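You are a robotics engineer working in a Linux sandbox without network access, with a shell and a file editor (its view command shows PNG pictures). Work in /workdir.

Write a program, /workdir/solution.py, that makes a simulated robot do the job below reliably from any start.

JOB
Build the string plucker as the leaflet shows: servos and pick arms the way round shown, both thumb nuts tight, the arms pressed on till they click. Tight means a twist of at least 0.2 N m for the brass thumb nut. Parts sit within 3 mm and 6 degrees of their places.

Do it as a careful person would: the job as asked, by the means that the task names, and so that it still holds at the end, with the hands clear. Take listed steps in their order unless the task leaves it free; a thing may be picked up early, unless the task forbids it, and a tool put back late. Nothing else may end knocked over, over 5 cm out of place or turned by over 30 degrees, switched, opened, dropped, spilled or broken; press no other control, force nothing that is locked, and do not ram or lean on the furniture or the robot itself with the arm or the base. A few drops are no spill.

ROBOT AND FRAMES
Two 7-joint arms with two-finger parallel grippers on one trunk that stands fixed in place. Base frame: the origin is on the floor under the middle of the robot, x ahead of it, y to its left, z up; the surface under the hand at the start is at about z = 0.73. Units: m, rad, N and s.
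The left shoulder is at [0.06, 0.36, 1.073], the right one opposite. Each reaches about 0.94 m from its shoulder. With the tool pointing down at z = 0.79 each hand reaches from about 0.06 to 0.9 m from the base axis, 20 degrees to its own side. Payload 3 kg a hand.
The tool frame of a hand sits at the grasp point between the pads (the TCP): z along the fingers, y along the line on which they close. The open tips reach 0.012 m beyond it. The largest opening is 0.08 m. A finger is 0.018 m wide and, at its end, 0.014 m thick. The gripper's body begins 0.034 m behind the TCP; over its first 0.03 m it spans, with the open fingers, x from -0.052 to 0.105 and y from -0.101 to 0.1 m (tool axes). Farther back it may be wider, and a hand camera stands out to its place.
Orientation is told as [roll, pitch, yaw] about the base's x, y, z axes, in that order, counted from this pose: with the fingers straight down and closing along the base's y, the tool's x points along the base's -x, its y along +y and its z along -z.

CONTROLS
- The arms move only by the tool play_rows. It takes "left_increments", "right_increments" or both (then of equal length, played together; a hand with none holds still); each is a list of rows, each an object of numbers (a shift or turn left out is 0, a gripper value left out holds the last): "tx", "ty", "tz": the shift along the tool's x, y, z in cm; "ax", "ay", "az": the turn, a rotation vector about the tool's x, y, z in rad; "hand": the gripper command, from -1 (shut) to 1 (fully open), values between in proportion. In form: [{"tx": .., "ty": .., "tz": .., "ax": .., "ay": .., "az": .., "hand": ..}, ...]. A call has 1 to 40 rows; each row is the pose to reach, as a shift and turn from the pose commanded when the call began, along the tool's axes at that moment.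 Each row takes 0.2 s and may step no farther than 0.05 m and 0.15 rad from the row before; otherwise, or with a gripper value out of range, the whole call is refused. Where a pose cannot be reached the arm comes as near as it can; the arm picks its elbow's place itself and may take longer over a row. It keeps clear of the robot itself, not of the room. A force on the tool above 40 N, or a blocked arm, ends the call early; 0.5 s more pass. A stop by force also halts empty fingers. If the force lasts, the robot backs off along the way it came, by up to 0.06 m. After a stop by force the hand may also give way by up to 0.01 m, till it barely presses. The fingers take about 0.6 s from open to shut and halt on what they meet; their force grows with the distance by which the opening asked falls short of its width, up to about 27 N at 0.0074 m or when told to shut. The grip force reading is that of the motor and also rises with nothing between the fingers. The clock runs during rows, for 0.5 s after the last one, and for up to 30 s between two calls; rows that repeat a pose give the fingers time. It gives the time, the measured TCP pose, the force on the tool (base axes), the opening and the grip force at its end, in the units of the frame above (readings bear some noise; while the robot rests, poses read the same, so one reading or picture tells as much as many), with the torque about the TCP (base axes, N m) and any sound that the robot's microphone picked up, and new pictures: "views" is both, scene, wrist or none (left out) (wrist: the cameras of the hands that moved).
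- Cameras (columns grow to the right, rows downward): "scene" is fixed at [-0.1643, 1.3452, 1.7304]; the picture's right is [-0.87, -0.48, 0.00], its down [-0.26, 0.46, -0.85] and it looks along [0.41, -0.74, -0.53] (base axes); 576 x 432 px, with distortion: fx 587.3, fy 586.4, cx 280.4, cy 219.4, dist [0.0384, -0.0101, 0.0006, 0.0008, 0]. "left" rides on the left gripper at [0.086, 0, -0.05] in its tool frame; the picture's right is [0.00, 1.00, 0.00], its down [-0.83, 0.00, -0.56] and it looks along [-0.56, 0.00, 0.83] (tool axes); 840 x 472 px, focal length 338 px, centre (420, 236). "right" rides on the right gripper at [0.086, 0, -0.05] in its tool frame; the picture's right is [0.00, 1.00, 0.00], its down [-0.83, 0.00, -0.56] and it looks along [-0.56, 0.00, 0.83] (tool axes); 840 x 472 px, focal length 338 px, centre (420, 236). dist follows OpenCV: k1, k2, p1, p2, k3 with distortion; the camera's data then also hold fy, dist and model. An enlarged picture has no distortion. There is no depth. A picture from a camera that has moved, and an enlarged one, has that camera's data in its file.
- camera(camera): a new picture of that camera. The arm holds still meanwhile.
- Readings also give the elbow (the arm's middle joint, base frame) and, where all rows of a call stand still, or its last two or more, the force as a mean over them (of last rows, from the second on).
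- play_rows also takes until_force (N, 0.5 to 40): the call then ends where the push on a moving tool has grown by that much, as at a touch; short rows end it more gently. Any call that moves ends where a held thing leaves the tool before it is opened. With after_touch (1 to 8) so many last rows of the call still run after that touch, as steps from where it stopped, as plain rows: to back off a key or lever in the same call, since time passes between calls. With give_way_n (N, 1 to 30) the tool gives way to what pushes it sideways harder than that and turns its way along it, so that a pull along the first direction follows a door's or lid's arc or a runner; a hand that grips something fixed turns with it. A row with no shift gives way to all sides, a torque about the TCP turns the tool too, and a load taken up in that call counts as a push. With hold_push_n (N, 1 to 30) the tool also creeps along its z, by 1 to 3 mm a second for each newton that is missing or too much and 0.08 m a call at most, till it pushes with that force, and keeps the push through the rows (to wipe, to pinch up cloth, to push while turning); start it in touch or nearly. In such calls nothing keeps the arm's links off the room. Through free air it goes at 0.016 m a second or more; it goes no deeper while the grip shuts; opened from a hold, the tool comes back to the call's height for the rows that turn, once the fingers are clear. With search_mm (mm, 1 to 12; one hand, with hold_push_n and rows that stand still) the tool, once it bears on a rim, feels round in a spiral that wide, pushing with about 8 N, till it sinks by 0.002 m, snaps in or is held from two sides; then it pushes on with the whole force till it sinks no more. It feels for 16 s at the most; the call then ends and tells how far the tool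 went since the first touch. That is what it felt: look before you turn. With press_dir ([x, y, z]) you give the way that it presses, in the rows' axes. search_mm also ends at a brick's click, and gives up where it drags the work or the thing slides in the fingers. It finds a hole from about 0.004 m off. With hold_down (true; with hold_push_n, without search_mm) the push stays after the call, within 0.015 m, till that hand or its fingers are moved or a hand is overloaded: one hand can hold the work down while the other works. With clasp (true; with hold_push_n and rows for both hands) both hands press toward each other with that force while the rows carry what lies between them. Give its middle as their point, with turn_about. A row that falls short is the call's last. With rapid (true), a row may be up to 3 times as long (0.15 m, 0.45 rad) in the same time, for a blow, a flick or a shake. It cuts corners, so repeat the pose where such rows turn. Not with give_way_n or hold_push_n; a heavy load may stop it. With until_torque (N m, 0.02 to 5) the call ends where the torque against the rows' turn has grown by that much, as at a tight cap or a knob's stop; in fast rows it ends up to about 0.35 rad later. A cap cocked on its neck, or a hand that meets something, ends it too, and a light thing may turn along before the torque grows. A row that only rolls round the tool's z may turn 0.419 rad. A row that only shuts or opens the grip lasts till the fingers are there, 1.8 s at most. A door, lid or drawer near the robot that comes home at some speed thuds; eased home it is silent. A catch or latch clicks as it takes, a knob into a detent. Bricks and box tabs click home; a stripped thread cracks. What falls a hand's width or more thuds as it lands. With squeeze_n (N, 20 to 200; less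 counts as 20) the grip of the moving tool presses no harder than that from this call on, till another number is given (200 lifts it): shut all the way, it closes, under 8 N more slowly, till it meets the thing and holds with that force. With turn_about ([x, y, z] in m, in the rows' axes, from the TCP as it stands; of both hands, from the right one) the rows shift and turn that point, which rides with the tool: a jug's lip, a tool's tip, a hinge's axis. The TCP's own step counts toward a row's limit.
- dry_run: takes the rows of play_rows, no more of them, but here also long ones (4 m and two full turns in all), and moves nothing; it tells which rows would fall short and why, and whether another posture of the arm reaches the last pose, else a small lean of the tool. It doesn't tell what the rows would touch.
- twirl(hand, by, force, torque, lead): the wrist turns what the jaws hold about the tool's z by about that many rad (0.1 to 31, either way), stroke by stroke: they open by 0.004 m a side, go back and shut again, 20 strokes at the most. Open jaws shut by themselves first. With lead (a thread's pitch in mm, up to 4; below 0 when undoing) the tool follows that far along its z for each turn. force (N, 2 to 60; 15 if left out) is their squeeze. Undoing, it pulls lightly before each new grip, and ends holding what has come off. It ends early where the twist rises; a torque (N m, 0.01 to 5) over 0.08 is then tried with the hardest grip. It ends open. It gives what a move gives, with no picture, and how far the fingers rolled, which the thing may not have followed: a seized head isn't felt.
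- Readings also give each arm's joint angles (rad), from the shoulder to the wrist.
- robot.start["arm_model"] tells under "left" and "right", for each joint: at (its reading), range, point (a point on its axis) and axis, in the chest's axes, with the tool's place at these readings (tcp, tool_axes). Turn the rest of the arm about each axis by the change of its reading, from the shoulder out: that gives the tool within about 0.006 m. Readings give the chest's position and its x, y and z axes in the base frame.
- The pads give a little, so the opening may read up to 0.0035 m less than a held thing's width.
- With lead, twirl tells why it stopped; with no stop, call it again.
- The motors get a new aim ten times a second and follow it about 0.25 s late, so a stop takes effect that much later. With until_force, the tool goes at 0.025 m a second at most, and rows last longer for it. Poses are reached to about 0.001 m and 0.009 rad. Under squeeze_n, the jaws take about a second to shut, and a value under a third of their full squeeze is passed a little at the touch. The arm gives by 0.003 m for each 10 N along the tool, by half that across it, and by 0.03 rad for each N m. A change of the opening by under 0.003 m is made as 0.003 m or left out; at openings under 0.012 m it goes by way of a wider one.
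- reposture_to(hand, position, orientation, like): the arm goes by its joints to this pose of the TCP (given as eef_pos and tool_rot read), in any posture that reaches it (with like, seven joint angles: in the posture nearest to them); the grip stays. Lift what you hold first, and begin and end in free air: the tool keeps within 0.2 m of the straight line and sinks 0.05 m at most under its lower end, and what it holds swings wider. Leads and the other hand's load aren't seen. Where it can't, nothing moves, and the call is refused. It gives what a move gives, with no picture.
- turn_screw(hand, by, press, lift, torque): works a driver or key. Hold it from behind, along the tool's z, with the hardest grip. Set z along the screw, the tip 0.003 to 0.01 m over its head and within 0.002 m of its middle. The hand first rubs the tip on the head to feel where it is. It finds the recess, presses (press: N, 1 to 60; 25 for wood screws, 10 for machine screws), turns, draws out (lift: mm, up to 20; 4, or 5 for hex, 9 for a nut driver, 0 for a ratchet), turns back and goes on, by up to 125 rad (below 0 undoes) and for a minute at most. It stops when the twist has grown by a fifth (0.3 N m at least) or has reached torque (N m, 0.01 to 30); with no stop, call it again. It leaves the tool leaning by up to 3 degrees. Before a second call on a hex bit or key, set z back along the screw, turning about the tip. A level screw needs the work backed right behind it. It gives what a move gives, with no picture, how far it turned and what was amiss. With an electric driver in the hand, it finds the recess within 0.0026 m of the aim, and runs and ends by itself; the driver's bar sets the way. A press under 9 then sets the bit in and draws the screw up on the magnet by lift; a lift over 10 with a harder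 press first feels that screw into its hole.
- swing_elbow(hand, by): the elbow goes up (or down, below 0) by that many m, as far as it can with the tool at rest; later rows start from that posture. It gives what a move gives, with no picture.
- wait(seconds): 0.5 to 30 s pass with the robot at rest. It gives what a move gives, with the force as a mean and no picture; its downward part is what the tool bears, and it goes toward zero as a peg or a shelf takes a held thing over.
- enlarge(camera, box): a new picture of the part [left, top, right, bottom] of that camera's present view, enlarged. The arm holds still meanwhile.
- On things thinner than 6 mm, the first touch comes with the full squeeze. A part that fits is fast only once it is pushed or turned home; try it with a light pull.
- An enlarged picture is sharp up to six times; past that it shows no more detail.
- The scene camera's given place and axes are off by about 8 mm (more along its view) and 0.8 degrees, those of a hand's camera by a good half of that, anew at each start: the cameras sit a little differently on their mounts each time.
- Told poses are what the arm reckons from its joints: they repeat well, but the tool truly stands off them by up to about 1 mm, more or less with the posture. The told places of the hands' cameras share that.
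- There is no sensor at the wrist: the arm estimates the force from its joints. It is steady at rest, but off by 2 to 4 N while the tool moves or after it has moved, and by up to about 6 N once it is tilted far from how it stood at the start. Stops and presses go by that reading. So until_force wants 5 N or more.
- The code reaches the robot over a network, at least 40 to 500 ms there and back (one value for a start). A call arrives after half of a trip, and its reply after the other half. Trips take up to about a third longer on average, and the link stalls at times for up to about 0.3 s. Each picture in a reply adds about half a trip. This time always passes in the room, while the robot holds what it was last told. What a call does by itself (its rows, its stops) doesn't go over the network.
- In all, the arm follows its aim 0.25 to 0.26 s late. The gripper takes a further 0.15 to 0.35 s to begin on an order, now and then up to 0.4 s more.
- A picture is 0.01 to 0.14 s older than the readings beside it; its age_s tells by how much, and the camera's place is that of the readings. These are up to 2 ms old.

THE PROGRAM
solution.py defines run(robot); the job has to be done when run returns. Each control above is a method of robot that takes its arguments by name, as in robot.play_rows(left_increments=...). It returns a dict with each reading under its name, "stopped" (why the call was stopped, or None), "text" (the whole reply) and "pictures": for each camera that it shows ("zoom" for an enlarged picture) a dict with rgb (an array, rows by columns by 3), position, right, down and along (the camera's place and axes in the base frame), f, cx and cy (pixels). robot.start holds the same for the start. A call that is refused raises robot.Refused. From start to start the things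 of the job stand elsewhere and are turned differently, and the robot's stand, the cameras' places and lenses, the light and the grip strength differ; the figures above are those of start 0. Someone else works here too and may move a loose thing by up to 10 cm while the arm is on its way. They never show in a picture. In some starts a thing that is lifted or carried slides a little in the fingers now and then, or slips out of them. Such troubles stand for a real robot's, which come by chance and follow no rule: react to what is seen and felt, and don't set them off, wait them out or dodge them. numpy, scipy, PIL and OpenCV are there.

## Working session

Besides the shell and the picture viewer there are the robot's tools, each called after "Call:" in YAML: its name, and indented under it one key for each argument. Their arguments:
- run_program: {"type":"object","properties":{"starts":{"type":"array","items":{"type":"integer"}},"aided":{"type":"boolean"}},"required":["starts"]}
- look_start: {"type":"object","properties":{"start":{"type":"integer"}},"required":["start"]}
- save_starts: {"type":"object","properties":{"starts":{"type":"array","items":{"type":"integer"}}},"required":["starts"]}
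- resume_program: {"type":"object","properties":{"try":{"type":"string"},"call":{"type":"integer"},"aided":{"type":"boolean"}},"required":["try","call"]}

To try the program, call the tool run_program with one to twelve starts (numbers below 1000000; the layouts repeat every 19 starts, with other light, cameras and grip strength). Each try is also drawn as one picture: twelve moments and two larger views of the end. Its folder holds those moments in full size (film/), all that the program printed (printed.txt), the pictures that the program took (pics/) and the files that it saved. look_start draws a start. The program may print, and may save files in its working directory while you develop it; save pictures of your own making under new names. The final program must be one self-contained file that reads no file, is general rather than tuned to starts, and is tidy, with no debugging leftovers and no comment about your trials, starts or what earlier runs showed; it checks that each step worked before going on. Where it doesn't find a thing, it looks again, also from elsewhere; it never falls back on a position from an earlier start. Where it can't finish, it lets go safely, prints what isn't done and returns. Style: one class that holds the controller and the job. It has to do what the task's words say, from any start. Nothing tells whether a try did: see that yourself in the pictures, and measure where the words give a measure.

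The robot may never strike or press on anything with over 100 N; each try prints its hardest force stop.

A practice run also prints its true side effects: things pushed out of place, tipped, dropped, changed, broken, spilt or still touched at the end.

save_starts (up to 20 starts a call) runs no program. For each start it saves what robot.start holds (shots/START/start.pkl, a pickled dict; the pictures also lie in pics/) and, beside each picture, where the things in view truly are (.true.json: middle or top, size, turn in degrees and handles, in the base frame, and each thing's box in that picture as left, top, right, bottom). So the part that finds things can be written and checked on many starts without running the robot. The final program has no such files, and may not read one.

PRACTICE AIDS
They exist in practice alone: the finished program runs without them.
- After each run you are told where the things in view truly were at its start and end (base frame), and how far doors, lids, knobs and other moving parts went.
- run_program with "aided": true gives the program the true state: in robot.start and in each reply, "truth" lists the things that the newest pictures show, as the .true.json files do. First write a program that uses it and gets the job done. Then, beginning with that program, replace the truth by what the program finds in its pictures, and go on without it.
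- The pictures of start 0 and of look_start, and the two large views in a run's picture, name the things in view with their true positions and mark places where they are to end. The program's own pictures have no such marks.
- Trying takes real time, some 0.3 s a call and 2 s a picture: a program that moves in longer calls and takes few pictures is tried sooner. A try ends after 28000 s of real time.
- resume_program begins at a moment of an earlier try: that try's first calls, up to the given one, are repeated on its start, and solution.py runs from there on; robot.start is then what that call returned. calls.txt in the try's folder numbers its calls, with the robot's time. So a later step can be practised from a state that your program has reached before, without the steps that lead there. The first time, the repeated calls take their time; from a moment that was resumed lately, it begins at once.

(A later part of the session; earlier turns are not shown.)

```bash
cd /workdir && cat p4.py p5.py
```

```text
    def remount(self, hand, correction, views):
        self.mount[hand] = correction @ self.mount[hand]
        for view in views:
            view.pose = view.tool @ self.mount[view.hand]

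    def find_fingertips(self, hand, views, leeway):
        """Corrects where the camera sits on the hand, so that it sees the fingertips where they are."""
        own = [SimpleNamespace(**{**vars(view), "pose": self.mount[hand]}) for view in views if view.hand == hand][-3:]
        shares = np.linspace(0, 1, 9)[:, None, None]
        points = (TIP_EDGES[:, 0] * (1 - shares) + TIP_EDGES[:, 1] * shares).reshape(-1, 3)
        directions = np.tile(unit(TIP_EDGES[:, 1] - TIP_EDGES[:, 0]), (2 * len(shares), 1))

        def fit(guess):
            def edges_of(view, motion):
                tip, pose = points + [0, view.opening / 2, 0], motion @ guess
                return carry(pose, np.r_[tip, tip * [1, -1, 1]]), directions @ pose[:3, :3].T

            motion, score, _ = fit_edges(own, edges_of, guess, [4, 4, 4, 1e-4, 1e-4, 0.006], 3)
            return score, motion @ guess

        guesses = [shift(*CAMERA[:3, :3] @ np.multiply(steps, (4, 4, 9))) for steps in product(leeway, repeat=3)]
        self.remount(hand, inv(best(map(fit, guesses))[1]), views)

    def level_camera(self, hand, views):
        """Corrects how the camera is turned on the hand, so that it sees the frame lie level."""
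        errors = []
        for view in self.look_around(hand, self.frame[:3, 3]):
            views.append(view)
            score, pose = self.search_assembly(view, [np.eye(4)], 15, 0.02)
            if score > 0.65:
                errors.append(np.cross(pose[:3, 2], UP) @ view.tool[:3, :3])
            if len(errors) == 2:
                break
        if errors:
            self.remount(hand, turn(*np.mean(errors, axis=0)), views)
            self.find_fingertips(hand, views, [0])
            self.track_assembly([views[-1]])

    def search_assembly(self, view, motions, reach, tilt=0.004):
        """The frame's best pose near those that the motions give, after its score."""
        bare = SimpleNamespace(**{**vars(view), "fingers": []})
        results = [(0.0, self.frame)]
        for share, motion in match_edges(bare, self.assembly(), motions, reach, 22)[:4]:
            for width in (6, 2):
                bodies = [(kind, motion @ pose) for kind, pose in self.assembly()]
                step, score, _ = fit_bodies([view], bodies, self.load(view), motion @ self.frame,
                                            [9, 9, 3, tilt, tilt, 0.1], width)
                motion = step @ motion
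            results.append((score * (share > 0.3), motion @ self.frame))
        return best(results)

    def track_assembly(self, views, extra=()):
        """Fits the frame anew where it is thought to be, and tells whether it is still there."""
        level = shift(*self.frame[:2, 3], TABLE + BLOCK) @ turn(z=np.arctan2(self.frame[1, 0], self.frame[0, 0]))
        bodies = [(kind, level @ inv(self.frame) @ pose) for kind, pose in [*self.assembly(), *extra]]
        fits = [fit_bodies(views, bodies, self.load(views[0]), level, [4, 4, 1.5, 0.003, 0.003, 0.04], reach)[:2]
                for reach in (2, 5)]
        motion, score = max(fits, key=lambda fit: fit[1])
        if score > 0.6:
            self.frame = motion @ level
        return score > 0.6

    def find_frame(self, views):
        known, results = self.frame, [(0.68, self.frame)]
        for view in views:
            middle = meet_plane(view, view.centre, (TABLE + BLOCK) * UP)
            if middle[0] < 900 and best(results)[0] < 0.85:
                self.frame = shift(*middle)
                turns = [self.frame @ heading @ inv(self.frame) for heading in headings(90)]
                results.append(self.search_assembly(view, turns, 200))
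        self.frame = best(results)[1]
        return self.frame is not known

    def relocate_frame(self, view):
        """Finds the frame after it has moved: in this view, else from farther up, else anywhere on the table."""
        turns = [self.frame @ turn(z=yaw) @ inv(self.frame) for yaw in np.linspace(-0.6, 0.6, 31)]
        for view in chain([view], self.look_around(view.hand, self.frame[:3, 3], 170)):
            score, pose = self.search_assembly(view, turns, 120)
            if score > 0.66:
                self.frame = pose
                return
        if not any(self.find_frame(self.survey(viewpoints)) for viewpoints in self.VIEWPOINTS):
            raise RuntimeError("the frame is nowhere to be seen")

    def find_leaflet(self, views):
        guesses = [shift(900, 0, TABLE) @ turn(z=yaw) for yaw in np.linspace(-0.2, 0.2, 21)]
        results = [(0.2, self.leaflet)]
        for view in views:
            if meet_plane(view, view.centre, TABLE * UP)[0] > 700:
                bare = SimpleNamespace(**{**vars(view), "fingers": []})
                share, pose = match_edges(bare, [("leaflet", np.eye(4))], guesses, 250, 18)[0]
                motion, score, _ = fit_bodies([view], [("leaflet", pose)], [], pose, [9, 9, 1, 0.005, 0.005, 0.1], 6)
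                results.append((share * score * (score > 0.6), motion @ pose))
        self.leaflet = best(results)[1]
        return self.leaflet is not None

    def neighbours(self, view, point):
        """The bodies that may hide something at that point from the view."""
        ray = point + unit(view.pose[:3, 3] - point) * np.array([[20], [45]])
        return [(kind, pose) for kind, pose in self.bodies()
                if norm(carry(pose, MODELS[kind].middle) - point) > APART.get(kind, 16)
                and norm(carry(pose, MODELS[kind].cloud[::8])[:, None] - ray, axis=2).min() < 30] + self.load(view)

    def refine(self, view, kind, pose):
        """The part as it lies on the table near this pose, with a score from 0 to 1 for how well it fits."""
        model = MODELS[kind]
        middle = shift(*carry(pose, model.middle))
        blockers = self.neighbours(view, middle[:3, 3])
        yaws = {"nut": 0, "plate": 0.025}.get(kind, 0.1) * np.arange(-2, 3)
        guesses = [middle @ turn(z=yaw) @ inv(middle) @ pose for yaw in set(yaws)]
        pose = best(match_colours(view, kind, guesses, 12, UP, blockers))[1]
        spread = [3, 3, 0.6, 0.003, 0.003, 1e-4 if kind == "nut" else 0.15]
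        motion, edges, _ = fit_bodies([view], [(kind, pose)], blockers, middle, spread, 2.5 * model.pitch + 1)
        colours = match_colours(view, kind, [motion @ pose], 2, UP, blockers)[0][0]
        score = (colours + edges) / 2 if colours > 0.35 and edges > 0.3 else 0.0
        return new_part(kind, motion @ pose, score)

    def identify(self, view, kind, spot):
        """The part of this kind that shows at the spot, tried both ways round, or None."""
        guesses = [shift(*spot) @ heading @ shift(*-MODELS[kind].middle)
                   for heading in headings({"nut": 1, "plate": 60}.get(kind, 24))]
        colours, pose = best(match_colours(view, kind, guesses, 70 if kind == "plate" else 25))
        if colours < 0.25:
            return None
        parts = [self.refine(view, kind, pose)]
        if kind != "nut":
            parts.append(self.refine(view, kind, parts[0].pose @ shift(24 * (kind in ARMS)) @ turn(z=np.pi)))
        return max((part for part in parts if part.score), key=lambda part: part.score, default=None)

    def note_parts(self, view):
        """Brings the list of parts that lie flat on the table up to date with what the view shows."""
        fixed = self.bodies()[len(self.loose):] + self.load(view)
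        eye, seen = view.pose[:3, 3], []
        for kind in KEY_COLOURS:
            middle, apart = MODELS[kind].middle, APART.get(kind, 16)
            taken = [carry(pose, middle) for other, pose in fixed if other == kind]
            for spot in colour_spots(view, kind, TABLE + middle[2]) if self.wanted(kind) else []:
                if (not 250 < spot[0] < 1020 or abs(spot[1]) > 620 or hidden(view, spot[None], fixed)[0]
                        or any(norm(np.cross(unit(spot - eye), place - eye)) < apart + 5 for place in taken)):
                    continue
                new = self.identify(view, kind, spot)
                if new:
                    taken.append(carry(new.pose, middle))
                    part = next((old for old in self.loose
                                 if old.kind == kind and norm(carry(old.pose, middle) - taken[-1]) < apart), new)
                    if part is new:
                        self.loose.append(new)
                    elif new.score > min(part.score, 0.7) and lies_flat(part.pose):
                        part.pose, part.score = new.pose, new.score
                    seen.append(id(part))
        self.loose = [part for part in self.loose if id(part) in seen or not self.is_gone(view, part)]

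    def is_gone(self, view, part):
        """Whether the part's place is in plain sight and shows nothing of its colour."""
        points = carry(part.pose, MODELS[part.kind].cloud[::max(1, len(MODELS[part.kind].cloud) // 150)])
        if not in_picture(view, points).all() or hidden(view, points, self.bodies(part) + self.load(view)).mean() > 0.1:
            return False
        columns, rows = project(view, points).astype(int).T
        return (norm(points[0] - view.pose[:3, 3]) < 300
                and colour_map(view, KEY_COLOURS[part.kind])[rows, columns].mean() < 0.02)

    def fit_freely(self, views, part, pose):
        """The part's best pose near this one, wherever it rests, after its score."""
        model, blockers = MODELS[part.kind], self.bodies(part)
        for reach in (4, 2):
            motion, edges, _ = fit_bodies(views, [(part.kind, pose)], blockers, shift(*carry(pose, model.middle)),
                                          [3, 3, 3, 0.1, 0.1, 0.1], reach * model.pitch + 1)
            pose = motion @ pose
        colours = np.mean([match_colours(view, part.kind, [pose], 2, UP, blockers)[0][0] for view in views])
        return (colours + edges) / 2 * (carry(pose, model.cloud)[:, 2].min() > TABLE - 4), pose

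    def examine(self, part):
        """Looks at the part from three sides to learn how it lies; tells whether it is there."""
        spot, known = carry(part.pose, MODELS[part.kind].middle), self.bodies(part)
        views = [view if part.kind == "plate" else self.look_closer(view, spot, 2.2)
                 for view in self.look_around(self.hand, spot)]
        if len(views) < 2:
            return False
        guesses = match_attitudes([blanked(view, known) for view in views], part.kind, spot)
        score, pose = best(self.fit_freely(views, part, guess) for guess in guesses)
        if score > 0.6:
            part.pose, part.score, part.examined = pose, score, True
        return score > 0.6

    def locate(self, kind, place):
        """Looks round the place for a part that has got away."""
        tried = []
        for view in self.look_around(self.hand, place, 170):
            spots = colour_spots(blanked(view, self.bodies()), kind, place[2])
            for spot in sorted(spots, key=lambda spot: norm(spot - place))[:2]:
                if norm(spot - place) < 300 and all(norm(spot - other) > 25 for other in tried):
                    tried.append(spot)
                    part = new_part(kind, shift(*spot - MODELS[kind].middle))
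                    if self.examine(part):
                        self.loose.append(part)
                        return

    def confirm(self, view, part):
        """Brings the part's pose up to date from a close view; tells whether it lies as it was thought to."""
        if lies_flat(part.pose):
            part.score = min(part.score, 0.5)
            self.note_parts(view)
        else:
            part.score, part.pose = self.fit_freely([view], part, part.pose)
        if part.score > (0.55 if part.examined else SURE[part.kind]):
            return True
        part.misses += 1
        if any(part is other for other in self.loose):
            self.examine(part)
        return False

    def forget(self, part):
        self.loose = [other for other in self.loose if other is not part]

    def wanted(self, kind):
        return sum(other == kind for other, _ in SEATS) - sum(other == kind for other, _ in self.built)

    def survey(self, viewpoints):
        views = []
        for hand, *place in viewpoints:
            self.travel(hand, tool_pose(*place), None if self.held else 80)
            views.append(self.look(hand))
        return views

    def get_bearings(self):
        """Calibrates the hands' cameras and finds the frame, the leaflet and the loose parts."""
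        views = []
        for viewpoints in self.VIEWPOINTS:
            fresh = self.survey(viewpoints)
            views += fresh
            for hand in HANDS:
                self.find_fingertips(hand, views, [-1, 0, 1])
            if self.find_leaflet(fresh) & (self.frame is not None or self.find_frame(fresh)):
                break
        if self.frame is None:
            raise RuntimeError("the frame is nowhere to be seen")
        for hand in reversed(HANDS):
            self.level_camera(hand, views)
        for view in views:
            self.note_parts(view)

    def load(self, view):
        return [(self.held.kind, view.tool @ self.held.pose)] if self.held and self.held.hand == view.hand else []

    def track_load(self, view):
        """Finds how the held part sits in the fingers now, and tells whether it shows there."""
        (kind, pose), = self.load(view)
        pads = view.tool @ shift(z=7)
        guesses = [pads @ turn(y=tilt) @ inv(pads) @ pose for tilt in np.linspace(-0.6, 0.6, 13)]
        matches = ranked(match_colours(view, kind, guesses, 10, view.tool[:3, 0], []))
        guesses = [pose] + [guess for _, guess in matches[:2]]
        spread = [1.5, 0.7, 1.5, 0.015, 0.05, 1e-4 if kind == "nut" else 0.04]
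        fits = [fit_bodies([view], [(kind, guess)], self.assembly(), pads, spread, 2.5) for guess in guesses]
        score, pose = best((score - 0.04 * (guess is not pose), motion @ guess)
                           for guess, (motion, score, _) in zip(guesses, fits))
        if score > 0.5:
            self.held.pose = inv(view.tool) @ pose
        return score > 0.5

    # ------------------------------------------------------------ planning

    def effort(self, hand, grasp, pose, cloud, gap):
        """What speaks against holding a part at this pose so, with the jaws wider by gap; infinite if impossible."""
        tool = pose @ grasp.pose
        cost = strain(hand, tool)
        if cost == np.inf:
            return cost
        boxes = hand_boxes(min(grasp.width + gap, 80))
        room = min(clearance(tool, boxes[:6], cloud), clearance(tool, boxes[6:], cloud) - 2,
                   lowest(tool, boxes[6:]) - TABLE - 3)
        return cost + grasp.cost + 6 / (room + 1) if room > 0.8 and lowest(tool, boxes) > TABLE - 1 else np.inf

    def seat_efforts(self, kind, seat, cloud):
        """For each hand and grasp that can mount a part there: (effort, the seat as it is to be turned)."""
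        efforts = {}
        for hand, (index, grasp) in product(HANDS, enumerate(GRASPS[kind])):
            if grasp.drop is not None and abs(grasp.tilt) <= {"nut": 0, "plate": 0.8}.get(kind, 0.4):
                seats = [seat @ heading for heading in headings(6 if kind == "nut" else 1)]
                options = [(self.effort(hand, grasp, self.frame @ shift(z=grasp.drop) @ turned, cloud, 3), turned)
                           for turned in seats]
                efforts[hand, index] = min(options, key=lambda option: option[0])
        return {key: option for key, option in efforts.items() if option[0] < np.inf}

    def pick_efforts(self, kind, pose, cloud, keys=None):
        keys = product(HANDS, range(len(GRASPS[kind]))) if keys is None else keys
        efforts = {(hand, index): self.effort(hand, GRASPS[kind][index], pose, cloud, 11) for hand, index in keys}
        return {key: effort for key, effort in efforts.items() if effort < np.inf}

    def free_spots(self, kind, cloud, near):
        """Places on the bare table with room for such a part and the fingers, the handiest first."""
        grid = np.array(list(product(np.arange(400.0, 800, 20), np.arange(-320.0, 321, 20))))
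        room = KDTree(cloud[:, :2]).query(grid)[0] - (150 if kind == "plate" else 40)
        costs = norm(grid - near[:2], axis=1) - 6 * np.minimum(room, 30)
        spots = []
        for index in np.argsort(costs):
            if room[index] > 0 and all(norm(grid[index] - spot) > 70 for spot in spots):
                spots.append(grid[index])
        return spots[:8]

    def plan(self, parts, seat):
        """The easiest way to get one of the parts to its seat: straight there, or else by way of a free spot."""
        kind, plans = parts[0].kind, []
        for by_spot in (False, True):
            for part in parts:
                cloud = self.obstacles(part)
                seats, picks = self.seat_efforts(kind, seat, cloud), self.pick_efforts(kind, part.pose, cloud)
                if by_spot:
                    ways = self.ways_by_spot(part, picks, seats, cloud, carry(self.frame, seat[:3, 3]))
                else:
                    ways = [(picks[key] + seats[key][0], key, seats[key][1], None) for key in picks if key in seats]
                plans += [SimpleNamespace(cost=cost + 5 * part.misses, part=part, hand=hand, grasp=GRASPS[kind][index],
                                          seat=turned, spot=spot) for cost, (hand, index), turned, spot in ways]
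                if by_spot and ways:
                    break
            if any(plan.cost < 9 for plan in plans):
                break
        return min(plans, key=lambda plan: plan.cost, default=None)

    def ways_by_spot(self, part, picks, seats, cloud, goal):
        ways = []
        for place in self.free_spots(part.kind, cloud, np.array([560, (part.pose[1, 3] + goal[1]) / 4])):
            for heading in headings(1 if part.kind == "nut" else 8):
                spot = shift(*place, TABLE) @ heading @ shift(-MODELS[part.kind].middle[0])
                onward = [effort + seats[key][0]
                          for key, effort in self.pick_efforts(part.kind, spot, cloud, seats).items()]
                if onward:
                    drops = self.pick_efforts(part.kind, spot, cloud, sorted(picks, key=picks.get)[:8])
                    ways += [(4 + max(picks[key] + effort, min(onward)) + effort / 10, key, None, spot)
                             for key, effort in drops.items()]
            if any(way[0] < 8 for way in ways):
                break
        return ways

    def plan_righting(self, part):
        """A way to take the part from however it lies and to set it on a free spot, as upright as can be."""
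        cloud, model, ways = self.obstacles(part), MODELS[part.kind], []
        for hand, grasp in product(HANDS, pinches(part.kind, part.pose)):
            effort = self.effort(hand, grasp, part.pose, cloud, 8)
            if effort < np.inf and lowest(part.pose @ grasp.pose, hand_boxes(grasp.width + 8)) > TABLE + 0.5:
                for tilt, drop in product(STEEP_TILTS, (0, 4, 8, 12)):
                    pose = tool_pose(0, 0, 0, 0, tilt) @ inv(grasp.pose)
                    pose = shift(z=TABLE + drop - carry(pose, model.cloud)[:, 2].min()) @ pose
                    if lowest(pose @ grasp.pose, hand_boxes(grasp.width)) > TABLE + 1:
                        ways.append((20 * lean_of(pose) + effort + drop / 4 + abs(tilt), hand, grasp, pose))
        places = self.free_spots(part.kind, cloud, np.array([560, part.pose[1, 3] / 2]))[:3]
        for (cost, hand, grasp, pose), place in product(sorted(ways, key=itemgetter(0)), places):
            spots = [shift(*place) @ heading @ pose for heading in headings(8)]
            ease, spot = best((-self.effort(hand, grasp, spot, cloud, 11)
                               - min(strain(hand, spot @ grasp.pose @ turn(y=-1.2 * np.sign((spot @ grasp.pose)[2, 0]))), 2),
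                               spot) for spot in spots)
            if ease > -np.inf:
                return SimpleNamespace(cost=cost, part=part, hand=hand, grasp=grasp, seat=None, spot=spot)
        return None

    # ------------------------------------------------------------ handling

    def choose(self, kind, seat):
        """A plan for the next part of this kind; it looks over the table again if it knows of none."""
        for viewpoints in (*self.VIEWPOINTS, None):
            parts = [part for part in self.loose if part.kind == kind and part.misses < 3]
            parts = sorted(parts, key=lambda part: 0.1 * part.misses - part.score)[:self.wanted(kind)]
            parts = [part for part in parts if part.score > min(0.65, parts[0].score - 0.01)]
            parts = [part for part in parts if not lies_flat(part.pose)] or parts
            plan = parts and (self.plan(parts, seat) or self.plan_righting(parts[0]))
            if plan and (plan.part.score > 0.6 or viewpoints is None):
                return plan
            for view in self.survey(viewpoints or []):
                self.note_parts(view)
        raise RuntimeError(f"no {kind} part is within reach")

    def pick(self, plan):
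        """Looks at the part from close by and picks it up; False if things are no longer as planned."""
        hand, part, grasp = plan.hand, plan.part, plan.grasp
        planned, gap = part.pose, 10 if lies_flat(part.pose) else 7
        opening = grasp.width + gap
        self.travel(hand, shift(z=40) @ planned @ grasp.pose, opening)
        if not self.confirm(self.look(hand), part):
            return False
        moved = to_vector(inv(planned) @ part.pose)
        if (norm(moved[:3]) > 12 or norm(moved[3:]) > 0.3
                or self.effort(hand, grasp, part.pose, self.obstacles(part), gap - 1) == np.inf):
            return False
        target = part.pose @ grasp.pose
        self.move(hand, shift(z=24) @ target)
        self.settle(hand, shift(z=24) @ target, 1.0)
        if not self.move(hand, target, until_force=8):
            raise RuntimeError(f"the fingers did not get down to the {part.kind} part")
        self.settle(hand, target, 0.7, tries=2)
        self.grip(hand, 0)
        if not -3.5 < self.opening(hand) - grasp.width < 1.5:
            part.misses += 1
            self.grip(hand, opening + 4)
            raise RuntimeError(f"the fingers did not get hold of the {part.kind} part")
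        pose = inv(self.tool(hand)) @ part.pose
        centred = shift(y=-(pose @ grasp.pose)[1, 3]) @ pose
        self.held = SimpleNamespace(hand=hand, kind=part.kind, pose=centred, grasp=grasp, plan=plan, setbacks=0)
        self.forget(part)
        self.rise(hand, 20)
        self.check_hold()
        return True

    def rise(self, hand, height):
        self.move(hand, shift(z=height) @ self.tool(hand), 12.0)

    def check_hold(self):
        if self.opening(self.held.hand) < self.held.grasp.width - 5:
            raise RuntimeError(f"the {self.held.kind} part slipped")

    def release(self, gap):
        """Opens the jaws by gap; the part counts as loose until it is found to sit right."""
        held, self.held = self.held, None
        self.loose.append(new_part(held.kind, self.tool(held.hand) @ held.pose))
        self.grip(held.hand, held.grasp.width + gap)
        return self.loose[-1]

    def lose(self, part):
        self.forget(part)
        self.lost = np.r_[carry(part.pose, MODELS[part.kind].middle)[:2], TABLE + 20]

    def put_down(self, spot):
        hand = self.held.hand
        self.travel(hand, shift(z=45) @ spot @ inv(self.held.pose))
        self.check_hold()
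        view = self.look(hand)
        known = self.track_load(view)
        self.note_parts(view)
        self.move(hand, shift(z=-3 if lean_of(spot) < 0.01 else 0) @ spot @ inv(self.held.pose), until_force=7)
        part = self.release(14)
        if not known or not lies_flat(part.pose):
            self.lose(part)
        self.rise(hand, 35)

    def line_up(self, seat):
        """Brings the held part just over its seat, going by pictures that show both."""
        hand, kind = self.held.hand, self.held.kind

        def over(height):
            return self.frame @ shift(z=ENTRY[kind] + height) @ seat @ inv(self.held.pose)

        def take_in(view):
            self.check_hold()
            if not self.track_load(view):
                raise RuntimeError(f"the {kind} part does not sit in the fingers as it should")
            if not self.track_assembly([view]):
                self.relocate_frame(view)
                raise RuntimeError("the frame has moved")

        self.travel(hand, over(14 if kind in ("plate", "nut") else 30))
        view = self.look(hand)
        take_in(view)
        self.move(hand, over(5), 8.0)
        take_in(self.look(hand) if kind == "plate"
                else self.look_closer(view, carry(self.frame @ seat, ENTRY[kind] * UP), 1.8))
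        self.move(hand, over(3))
        self.settle(hand, over(1.5), 0.3, 140 if kind == "plate" else 20, 4)

    def height_over(self, seat):
        return (inv(self.frame @ seat) @ self.tool(self.held.hand) @ self.held.pose)[2, 3]

    def lower(self, hand, depth, force):
        """Goes straight down until that force is felt, by depth at most."""
        return self.move(hand, shift(z=-depth) @ self.tool(hand), 3.0, until_force=force)

    def insert(self, seat):
        """Lowers the held part until it is well on its way in; it feels for the way if it catches."""
        hand, kind = self.held.hand, self.held.kind
        self.check_hold()
        self.lower(hand, self.height_over(seat) + 4, 7)
        self.check_hold()
        if self.height_over(seat) > ENGAGED[kind]:
            self.play(hand, [{}] * 4, hold_push_n=10, search_mm=2, press_dir=(-self.tool(hand)[2, :3]).tolist())
        if self.height_over(seat) > ENGAGED[kind]:
            raise RuntimeError(f"the {kind} part did not go in")
```

```bash
cd /workdir && cat p6.py dev.py build.sh ed.py
```

```text
    # ------------------------------------------------------------ the job

    def misfit(self, part, seat):
        """How far the part is from its seat, whether it is on its way in, and whether it sits right."""
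        pose = inv(self.frame @ seat) @ part.pose
        side, height, lean = norm(pose[:2, 3]), pose[2, 3], lean_of(pose)
        yaw = 0.0 if part.kind == "nut" else abs(np.arctan2(pose[1, 0], pose[0, 0]))
        engaged = side < 3.5 and height < ENTRY[part.kind] + 2 and lean < 0.2 and yaw < 0.2
        sits = engaged and side < 2.5 and height < 1.8 and yaw < 0.09 and lean < (0.012 if part.kind == "plate" else 0.09)
        return SimpleNamespace(height=height, yaw=yaw, engaged=engaged, sits=sits)

    def inspect(self, part, seat):
        """Looks at a part that was let go over its seat and gives its misfit."""
        hand, kind, before = self.hand, part.kind, self.frame
        self.settle(hand, shift(z=TABLE + 95 - self.tool(hand)[2, 3]) @ self.tool(hand), 4)
        view = self.look(hand)
        if not self.track_assembly([view], [(kind, self.frame @ seat)]):
            self.relocate_frame(view)
            part.pose = self.frame @ inv(before) @ part.pose
            raise RuntimeError("the frame has moved")
        sideways, fits = 0.3 if kind == "nut" else 0.7, []
        spread = [sideways, sideways, 3, 0.03, 0.03, 1e-4 if kind == "nut" else 0.1]
        for guess in (self.frame @ seat @ shift(z=height) for height in (0, 3, 6, 10, 14)):
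            motion, score, _ = fit_bodies([view], [(kind, guess)], self.assembly(), guess, spread, 3)
            fits.append((score, motion @ guess))
        part.score, part.pose = best(fits)
        if part.score < 0.68 and not self.examine(part):
            self.lose(part)
        if self.lost is not None or not self.misfit(part, seat).engaged:
            raise RuntimeError(f"the {kind} part is not on its seat")
        return self.misfit(part, seat)

    def press(self, hand, point, force):
        """Presses on a point of the assembly with the shut fingertips, and tells whether a click was heard."""
        cloud = self.obstacles()
        tools = [self.frame @ tool_pose(*point + 17 * UP, yaw) for yaw in np.arange(4) * np.pi / 2]
        target = min(tools, key=lambda tool: strain(hand, tool) - tool[:3, 0] @ self.tool(hand)[:3, 0]
                     - 3 * min(clearance(tool, hand_boxes(0), cloud), 3))
        self.go(hand, shift(z=14) @ target)
        self.grip(hand, 0)
        self.settle(hand, target, 0.8)
        self.play(hand, [{}] * 12, hold_push_n=force)
        clicked = any(sound in str(self.reply.get("heard")) for sound in ("snap", "click"))
        self.settle(hand, shift(z=20) @ target, 3)
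        return clicked

    def fasten_flat(self, part, seat):
        """Presses a servo or the plate down where it has not dropped home by itself."""
        for point in [(-33, 0, 12.8), (33, 0, 12.8)] if part.kind == "plate" else [(-8, 0, 30)]:
            if self.inspect(part, seat).sits:
                return True
            self.press(self.hand, carry(inv(self.frame) @ part.pose, np.array(point)), 9)
        return self.inspect(part, seat).sits

    def fasten_arm(self, part, seat):
        if self.inspect(part, seat).yaw > 0.07:
            return False
        clicked = any(self.press(self.hand, carry(seat, 14 * UP), force) for force in (27, 30))
        if not self.inspect(part, seat).sits:
            if not clicked:
                return False
            self.flaws.append(f"one {part.kind} arm sits askew")
        if not clicked:
            self.flaws.append(f"one {part.kind} arm was not heard to click")
        return True

    def free_sweep(self, hand, place, most):
        """The yaws between which the open hand can turn at this place, clockwise and by most rad at most."""
        cloud, boxes = self.obstacles(), hand_boxes(34)
        cloud = cloud[(norm((cloud - place)[:, :2], axis=1) > 16) & (cloud[:, 2] > place[2] - 12)]
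        _, yaw, twist = lean_and_yaw(hand, tool_pose(*place))
        twists = np.arange(-2.4, 2.41, 0.1)
        tools = [tool_pose(*place, yaw - twist + other) for other in twists]
        free = [clearance(tool, boxes[:6], cloud) > 2.5 and clearance(tool, boxes[6:], cloud) > 6 for tool in tools]
        spans = [(twists[last], twists[first]) for first, last in combinations(range(len(free)), 2)
                 if all(free[first:last + 1]) and twists[last] - twists[first] < most + 0.01]
        if not spans:
            raise RuntimeError("there is no room to turn the nut")
        return yaw - twist + np.array(max(spans, key=lambda span: span[0] - span[1] - abs(sum(span)) / 20))

    def stroke(self, hand, start, end):
        """Grips the nut, turns it and lets go; gives the twist, which is what the wrist's reading drops by then."""
        self.settle(hand, start, 0.9, tries=2)
        self.grip(hand, 0)
        if not 22 < self.opening(hand) < 27:
            raise RuntimeError("the fingers missed the nut")
        if not self.follow(hand, between(hand, self.tool(hand), end) + [end]):
            raise RuntimeError("the hand was held up at the nut")
        loaded = self.reply[f"{hand}_wrist_torque"][2]
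        self.grip(hand, 34)
        return loaded - self.reply[f"{hand}_wrist_torque"][2]

    def run_down(self, hand, seat, height):
        """Spins the nut down from that height, with the fingertips above the servos."""
        def place(lift):
            return carry(self.frame @ seat, (18 + max(lift, 4)) * UP)

        first, last = self.free_sweep(hand, place(0), 3.0)
        self.go(hand, tool_pose(*place(height), first), 34)
        tw = []
        for lift in np.arange(height, 0, (last - first) / (2 * np.pi) * PITCH):
            tw.append(self.stroke(hand, tool_pose(*place(lift), first), tool_pose(*place(lift - 1.5), last)))
        log('   run', first - last, np.array(tw))

    def feel_top(self, hand, above):
        """The tool's height when its shut fingertips touch what is just under that pose."""
        self.go(hand, above)
        self.grip(hand, 0)
        for depth in (12, 6):
            self.lower(hand, depth, 6)
        height = self.tool(hand)[2, 3]
        self.settle(hand, above, 0.8)
        return height

    def tighten(self, hand, seat):
        """Turns the nut on in short strokes with a deep grip; gives the twist that three of them have reached."""
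        place = carry(self.frame @ seat, 13.3 * UP)
        first, last = self.free_sweep(hand, place, 1.1)
        place[2] = self.feel_top(hand, tool_pose(*place + 20 * UP, first)) - 13
        self.grip(hand, 34)
        twists, step = [0.0] * 3, min(0.3, (first - last) / 1.5)
        for yaw in first - step * np.arange(45) % (first - last - step):
            twists.append(self.stroke(hand, tool_pose(*place, yaw), tool_pose(*place, yaw - step)))
            if sorted(twists)[-3] > 1.1 * TIGHT:
                break
        log('   twists', first - last, np.array(twists[3:]))
        return sorted(twists)[-3]

    def fasten_nut(self, part, seat):
        for _ in range(4):
            height = self.inspect(part, seat).height
            if height < 1.5:
                break
            self.run_down(self.hand, seat, min(height, THREAD))
        else:
            raise RuntimeError("the nut does not run down")
        twist = self.tighten(self.hand, seat)
        if twist < TIGHT:
            self.flaws.append(f"a thumb nut took a twist of only {twist:.2f} N m")
        return True

    def mount_part(self, kind, seat):
        """One go at getting a part of this kind onto its seat, from wherever the last go left off."""
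        if self.lost is not None:
            place, self.lost = self.lost, None
            self.locate(kind, place)
        part = next((part for part in self.loose
                     if part.kind == kind and not part.misses and self.misfit(part, seat).engaged), None)
        if part is None:
            if not self.held and not self.pick(self.choose(kind, seat)):
                return
            plan = self.held.plan
            if plan.spot is not None or self.held.setbacks > 1:
                self.put_down(plan.part.pose if plan.spot is None else plan.spot)
                return
            self.line_up(plan.seat)
            self.insert(plan.seat)
            part = self.release({"servo": 8, "plate": 6, "nut": 8}.get(kind, 4))
        fasten = self.fasten_arm if kind in ARMS else self.fasten_nut if kind == "nut" else self.fasten_flat
        if not fasten(part, seat):
            part.misses, part.examined = 1, True
            raise RuntimeError(f"the {kind} part does not sit right")
        self.forget(part)
        self.built.append((kind, seat))

    def recover(self):
        """Gets the hand clear after a setback and notes where a part was lost."""
        hand, held = self.hand, self.held
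        self.grip(hand, 0 if held else self.opening(hand) + 6)
        if held:
            held.setbacks += 1
            if self.opening(hand) < 3:
                self.held = None
                self.lose(new_part(held.kind, self.tool(hand) @ held.pose))
        self.rise(hand, max(0, TABLE + 100 - self.tool(hand)[2, 3]))

    def attempt(self, step, *arguments):
        try:
            step(*arguments)
        except (RuntimeError, self.robot.Refused) as setback:
            print(f"Setback: {setback}.")
            with suppress(self.robot.Refused):
                self.recover()

    def build(self):
        for _ in range(2):
            if not self.loose:
                self.attempt(self.get_bearings)
        goes = 0
        while self.frame is not None and len(self.built) < len(SEATS) and goes < 14:
            count = len(self.built)
            self.attempt(self.mount_part, *SEATS[count])
            goes = goes + 1 if len(self.built) == count else 0
        if self.held:
            self.attempt(self.put_down, self.held.plan.part.pose)
        for hand in sorted(HANDS, key=lambda hand: hand != self.hand):
            self.attempt(self.park, hand)
        missing = [f"{self.wanted(kind)} x {kind} not mounted" for kind in KEY_COLOURS if self.wanted(kind)]
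        print(f"Not done: {'; '.join(missing + self.flaws)}." if missing or self.flaws else "The plucker is built.")


def run(robot):
    Plucker(robot).build()

# ---- development wrapper
import pickle as _pk, time as _time, traceback as _tb
np.set_printoptions(precision=2, suppress=True, linewidth=220)
_log = None
def log(*a):
    global _log
    if _log is None: _log = open('log.txt', 'a')
    print(*[round(float(x), 2) if isinstance(x, (float, np.floating)) else x for x in a], file=_log, flush=True)
def vec(T): return to_vector(T) * [1, 1, 1, 57.3, 57.3, 57.3]
class _Rec:
    def __init__(s, r): s.r = r; s.start = r.start; s.Refused = r.Refused; s.n = 0
    def __getattr__(s, name):
        def f(**kw):
            out = getattr(s.r, name)(**kw); s.n += 1
            extra = {k: v for k, v in out.items() if not k.startswith(('left_', 'right_', 'chest', 'pic', 'text', 'time', 'stopped', 'truth')) and 'joints allow' not in k and 'stops so far' not in k}
            extra.pop(next((k for k in extra if 'times;' in k), 0), 0)
            if (out.get('stopped') and 'as much as was asked' not in out['stopped']) or extra: log('   #%d' % s.n, name, str(out.get('stopped'))[:110], extra)
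            return out
        return f
def _state(s):
    d = {k: x for k, x in vars(s).items() if k not in ('robot', 'reply', 'play')}
    return d
_mv = Plucker.make_view
def _make_view(s, hand, pic):
    v = _mv(s, hand, pic); v.n = s.robot.n
    d = {k: x for k, x in vars(v).items() if k not in ('image', 'maps')}
    d['jpg'] = cv2.imencode('.png', np.asarray(pic['rgb']))[1]
    d['state'] = _state(s)
    d['reply'] = {k: x for k, x in s.reply.items() if k != 'pictures'}
    _pk.dump(d, open('v%03d.pkl' % v.n, 'wb'))
    return v
Plucker.make_view = _make_view

_scores = []
_fb = fit_bodies
def fit_bodies(*a):
    r = _fb(*a); _scores.append(round(float(r[1]), 2)); return r
def _hook(name, after):
    f = getattr(Plucker, name)
    def g(s, *a, **k):
        del _scores[:]; before = SimpleNamespace(frame=s.frame, held=s.held and s.held.pose, t=_time.process_time())
        try: r = f(s, *a, **k)
        except RuntimeError as e: log('!! #%d' % s.robot.n, name, e, _scores[-4:]); raise
        after(s, before, r, *a); return r
    setattr(Plucker, name, g)
def _p(p): return '%s(%d,%d,%d)%.2f' % (p.kind[0], *vec(p.pose)[[0, 1, 5]], p.score)
_hook('get_bearings', lambda s, b, r: log('bearings cpu', _time.process_time() - b.t, vec(s.frame), s.leaflet is not None and vec(s.leaflet), [vec(m @ inv(CAMERA)) for m in s.mount.values()], *map(_p, s.loose)))
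_hook('track_assembly', lambda s, b, r, *a: log('  #%d frame' % s.robot.n, _scores, vec(inv(b.frame) @ s.frame)))
_hook('track_load', lambda s, b, r, v: log('  #%d load' % s.robot.n, _scores, vec(s.held.pose @ s.held.grasp.pose), 'op', s.opening(s.held.hand)))
_hook('choose', lambda s, b, r, k, seat: log('#%d t=%d' % (s.robot.n, s.reply['time_s']), len(s.built), _p(r.part), r.hand, 'cost', r.cost, 'w', r.grasp.width, 'tilt', getattr(r.grasp, 'tilt', None), r.spot is not None and vec(r.spot), 'cpu', _time.process_time()))
_hook('pick', lambda s, b, r, p: log('  #%d pick' % s.robot.n, r, _p(p.part), 'z', p.part.pose[2, 3], r and vec(s.held.pose @ s.held.grasp.pose)))
_hook('insert', lambda s, b, r, seat: log('  #%d inserted' % s.robot.n, s.height_over(seat)))
_hook('inspect', lambda s, b, r, *a: log('  #%d inspect' % s.robot.n, _scores[-5:], vec(inv(s.frame @ a[1]) @ a[0].pose), r.sits))
_hook('relocate_frame', lambda s, b, r, *a: log('  #%d relocated' % s.robot.n, vec(s.frame)))
_hook('examine', lambda s, b, r, p: log('  #%d examine' % s.robot.n, r, _p(p), 'z', p.pose[2, 3] - TABLE, 'up', p.pose[2, :3], 'cpu', _time.process_time() - b.t))
_hook('press', lambda s, b, r, *a: log('  #%d press' % s.robot.n, a[-1], r))
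_hook('mount_part', lambda s, b, r, *a: 0)
_hook('line_up', lambda s, b, r, seat: log('  #%d lined' % s.robot.n, vec(inv(s.frame @ seat) @ s.tool(s.held.hand) @ s.held.pose)))
def run(robot):
    try: Plucker(_Rec(robot)).build()
    except Exception: log(_tb.format_exc()); print('CRASH')
def short(s):
    return ' | '.join(l for l in s.reply['text'].split('\n') if not any(k in l for k in ('eef_pos','tool_rot','joint angles','elbow','chest','mean force')) and not l.startswith('right_' if getattr(s,'_h','left')=='left' else 'left_'))
def trace(s):
    f = s.play
    def g(hand, rows, **o):
        r = f(hand, rows, **o); T = inv(s.frame) @ s.tool(hand) @ DOWN
        log('     #%d' % s.robot.n, len(rows), T[:3, 3], 'yaw %.2f' % np.arctan2(T[1, 0], T[0, 0]), 'op', s.opening(hand), 'F', np.array(s.reply[hand + '_wrist_force']).round(0), 'T', np.array(s.reply[hand + '_wrist_torque']))
        return r
    s.play = g
_sb = []
_rc = Plucker.recover
def _recover(s):
    _sb.append(len(s.built))
    if _sb.count(len(s.built)) > 4: raise SystemError('too many setbacks')
    _rc(s)
Plucker.recover = _recover
cat p[1-9].py dev.py "$@" > solution.py && python -c "import ast;ast.parse(open('solution.py').read())"
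def sub(f,*pairs):
    s=open(f).read()
    for a,b in pairs:
        assert s.count(a)>=1,(f,a)
        s=s.replace(a,b)
    open(f,'w').write(s)
def cut(f,a,b,new):
    s=open(f).read(); i=s.index(a); j=s.index(b,i) if b else len(s)
    open(f,'w').write(s[:i]+new+s[j:])
```

```bash
cd /workdir; cat t7.py t13.py t12.py st.py sb.sh lg.sh sv.py resume.py; ls; ls runs | tail -30
```

```text
from off import *
LF={0:(926,110),1:(976,10),2:(930,-53),3:(1028,74),4:(985,-42),5:(1029,48),6:(933,-47),7:(931,67),8:(933,-106),9:(1030,-56),10:(929,-26),11:(934,15),12:(1030,-105),13:(976,110),14:(926,-40),15:(1020,12),16:(935,-41),17:(985,88),18:(926,-40)}
for n in map(int,sys.argv[1:]):
    T=truth(n); s=Plucker(SimpleNamespace(start={})); s.frame=T[0][1]; s.leaflet=shift(LF[n][0]-91,LF[n][1],730); a=0; o=[]; t=time.time()
    for k,p in T[1:]:
        if k=='arm': k=('green','orange')[a%2]; a+=1
        if k=='nut': p=shift(*p[:3,3])
        s.loose.append(SimpleNamespace(kind=k,pose=p,score=1,view=None,misses=0))
    for k,seat in SEATS:
        for _ in range(4):
            p=s.plan([q for q in s.loose if q.kind==k],seat)
            if p is None: o.append(k[0].upper()+'-NONE'); break
            o.append('%s%s%.0f%s%s'%(k[0],p.hand[0].upper(),p.cost,'t%.0f/%d'%(p.grasp.tilt*57,p.grasp.width) if p.grasp.cost else '','>' if p.spot is not None else ''))
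            if p.spot is None: s.loose=[q for q in s.loose if q is not p.part]; break
            p.part.pose=p.spot
        s.built.append((k,seat))
    print(n,'%.0fs'%(time.time()-t),*o)
from off import *
ims=[]
for a in sys.argv[2:]:
    r,n=a.split('/'); v=ldv(f'runs/{sys.argv[1]}_start{r}/v{n}.pkl'); s=restore(v)
    for reach in (5,2): mo,sc,_=fit_bodies([v], s.assembly(), s.load(v), s.frame, [4, 4, 2, .008,.008, 0.04], reach); s.frame=mo@s.frame
    P,D=outline(v,s.assembly(),3*norm(s.frame[:3,3]-v.pose[:3,3])/v.focal,s.load(v)); k=in_picture(v,P); P,D=P[k],D[k]
    ac,size,off,st=edges_near(v,P,D,1); ok=((st>.06)&(abs(off)<np.hypot(.35,.8*size)[:,None])).any(1)
    im=(255*(np.clip(v.image,0,255)/255.)**.7).astype(np.uint8).copy()
    for u,o in zip(project(v,P),ok): cv2.circle(im,tuple(int(x) for x in np.round(u*16)),12,(0,255,0) if o else (255,0,255),-1,cv2.LINE_AA,4)
    ims.append(np.ascontiguousarray(im[::-1,::-1])); print(sc,ok.mean())
mont(ims,'v/a.png',2,1)
from off import *
import re
rng=np.random.default_rng(0); rows=[]
for r in sorted(glob.glob('runs/023_*')):
    for l in open(r+'/log.txt'):
        m=re.match(r'  #(\d+) frame \[([\d.]+), ([\d.]+)',l)
        if m and .51<max(float(m[2]),float(m[3]))<.72:
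            v=ldv(f'{r}/v{int(m[1]):03d}.pkl'); s=restore(v); o=[]; ps=[]
            seat=SEATS[len(s.built)]; ex=[] if s.held else [(seat[0],s.frame@seat[1])]
            level = shift(*s.frame[:2, 3], TABLE + BLOCK) @ turn(z=np.arctan2(s.frame[1, 0], s.frame[0, 0]))
            for t,d in ((.003,0),(.008,0),(.02,0),(.008,8),(.008,16),(.008,33)):
                a=rng.integers(4)*np.pi/2; L=level@shift(d*np.cos(a),d*np.sin(a))
                bodies = [(k, L @ inv(s.frame) @ p) for k, p in [*s.assembly(), *ex]]
                mo,sc,_=fit_bodies([v], bodies, s.load(v), L, [4, 4, 2, t,t, 0.04], 5); o.append(sc); ps.append((mo@L@seat[1])[:3,3])
            print(r[-2:],m[1],np.array(o),ps[1]-ps[0],norm(np.array(ps[3:])-ps[1],axis=1).round())
from off import *
import re
R=sorted(glob.glob('runs/'+sys.argv[1]+'*')); L=[l for r in R for l in open(r+'/log.txt')]
def arr(s): return np.array([float(x) for x in re.split('[ ,]+',s.strip()) if x])
def br(l): return [arr(x) for x in re.findall(r'\[([-\d., e]+)\]',l)]
P=lambda n,a: print(n,len(a),np.percentile(a,[0,1,5,50,95,100]) if len(a) else '')
kind=None; D={}
for l in L:
    m=re.match(r'#\d+ t=\d+ \d+ (\w)',l)
    if m: kind={'o':'a','g':'a'}.get(m[1],m[1])
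    if l.startswith('!!'): continue
    A=lambda k,v: D.setdefault((k,kind),[]).append(v)
    if ' load ' in l: A('load',br(l)[0].max())
    if ' frame [' in l and kind: A('frame',br(l)[0].max())
    if 'pick True' in l: A('pick',float(re.search(r'\)([\d.]+)',l)[1]))
    if 'inserted' in l: A('ins',float(l.split()[-1]))
    if ' inspect [' in l:
        b=br(l); A('insp',b[0].max()); A('side',norm(b[1][:2])); A('yaw',abs(b[1][5]))
        if 'True' in l and (kind!='a' or 'press' in prev2): A('z',b[1][2]); A('lean',norm(b[1][3:5]))
    if 'twists' in l: b=br(l); A('ntw',len(b[0]) if b else 45); b and A('tw',b[0].max())
    if ' press ' in l: A('press',l.split()[-1]=='True')
    if 'frame [' not in l: prev2=l
for k in sorted(D): P(k,np.array(D[k],float))
# sh sb.sh RUN : setbacks with context
for d in runs/$1*; do echo "== $d"; grep -v "swing\|swung\|'heard': 'snap'" $d/log.txt | grep -B${2:-1} -A${3:-1} '^!!\|examine\|pick False\|Error' | grep -v '^--' | sed 's/; the commanded pose[^{[]*//; s/stopped in row/row/' | cut -c1-150; done
# sh lg.sh RUN FROM TO : log lines of calls FROM..TO
awk -v a=$2 -v b=$3 '{ if (match($0,/#[0-9]+/)) n=substr($0,RSTART+1,RLENGTH-1)+0; if (n>=a && n<=b) print }' runs/$1/log.txt | grep -v "None {'stops so far" | sed 's/; the commanded pose[^{]*//' | cut -c1-${4:-190}
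"""python sv.py RUN n1 n2 ... [-k kinds] [-raw] -> v/a.png"""
from off import *
args=sys.argv[1:]; run=glob.glob('runs/'+args[0])[0]; kinds=None; raw='-raw' in args; scale=1.0
if '-k' in args: kinds=args[args.index('-k')+1].split(',')
if '-s' in args: scale=float(args[args.index('-s')+1])
ims=[]
for a in args[1:]:
    if not a.isdigit(): break
    v=ldv(f'{run}/v{int(a):03d}.pkl'); s=restore(v)
    im=np.ascontiguousarray(draw(v,[] if raw else [b for b in s.bodies()+s.load(v) if (kinds is None and b[0]!='leaflet' or kinds and b[0] in kinds) and in_picture(v,carry(b[1],MODELS[b[0]].cloud)).any()]))
    cv2.putText(im,a,(5,25),0,.8,(255,255,0),2); ims.append(im)
mont(ims,'v/a.png',1 if len(ims)==1 else 2 if scale>.7 else 3,scale)
"""usage: python resume.py runs/NNN_startX/vNNN.pkl snippet.py  -> solution.py that restores the state and runs go(s)"""
import sys,pickle,base64,subprocess
d=pickle.load(open(sys.argv[1],'rb'))
blob=base64.b64encode(pickle.dumps(d['state'])).decode()
open('_extra.py','w').write(open(sys.argv[2]).read()+f'''
import base64 as _b64
def run(robot):
    r=_Rec(robot); r.n={d['n']}
    s=Plucker(r); vars(s).update(_pk.loads(_b64.b64decode("{blob}")))
    try: go(s)
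    except Exception: log(_tb.format_exc()); print('CRASH')
''')
subprocess.run('sh build.sh _extra.py',shell=True)
_extra.py
bak1
base.py
build.sh
cal9.pkl
cal9b.pkl
dev.py
e1.py
e2.py
e3.py
e4.py
e5.py
e6.py
ed.py
k0.npy
lg.sh
m1.py
m2.py
m3.py
m4.py
m5.py
meas.py
off.py
p1.py
p2.py
p3.py
p4.py
p5.py
p6.py
pfit.py
pics
resume.py
runs
s0.py
s1.py
sb.sh
shots
solution.py
st.py
start0
sv.py
t1.py
t10.py
t11.py
t12.py
t13.py
t2.py
t3.py
t4.py
t5.py
t6.py
t7.py
t8.py
t9.py
tools_mont.py
v
vw.py
009_start4
009_start6
010_start0
011_start0
012_start0
013_start0
014_start0
015_start0
016_start0
017_start0
018_start0
019_start19
019_start20
019_start21
019_start23
019_start25
019_start26
020_start26
021_start26
022_start26
023_start76
023_start77
023_start78
023_start79
023_start80
023_start82
023_start84
023_start86
023_start88
023_start91
```

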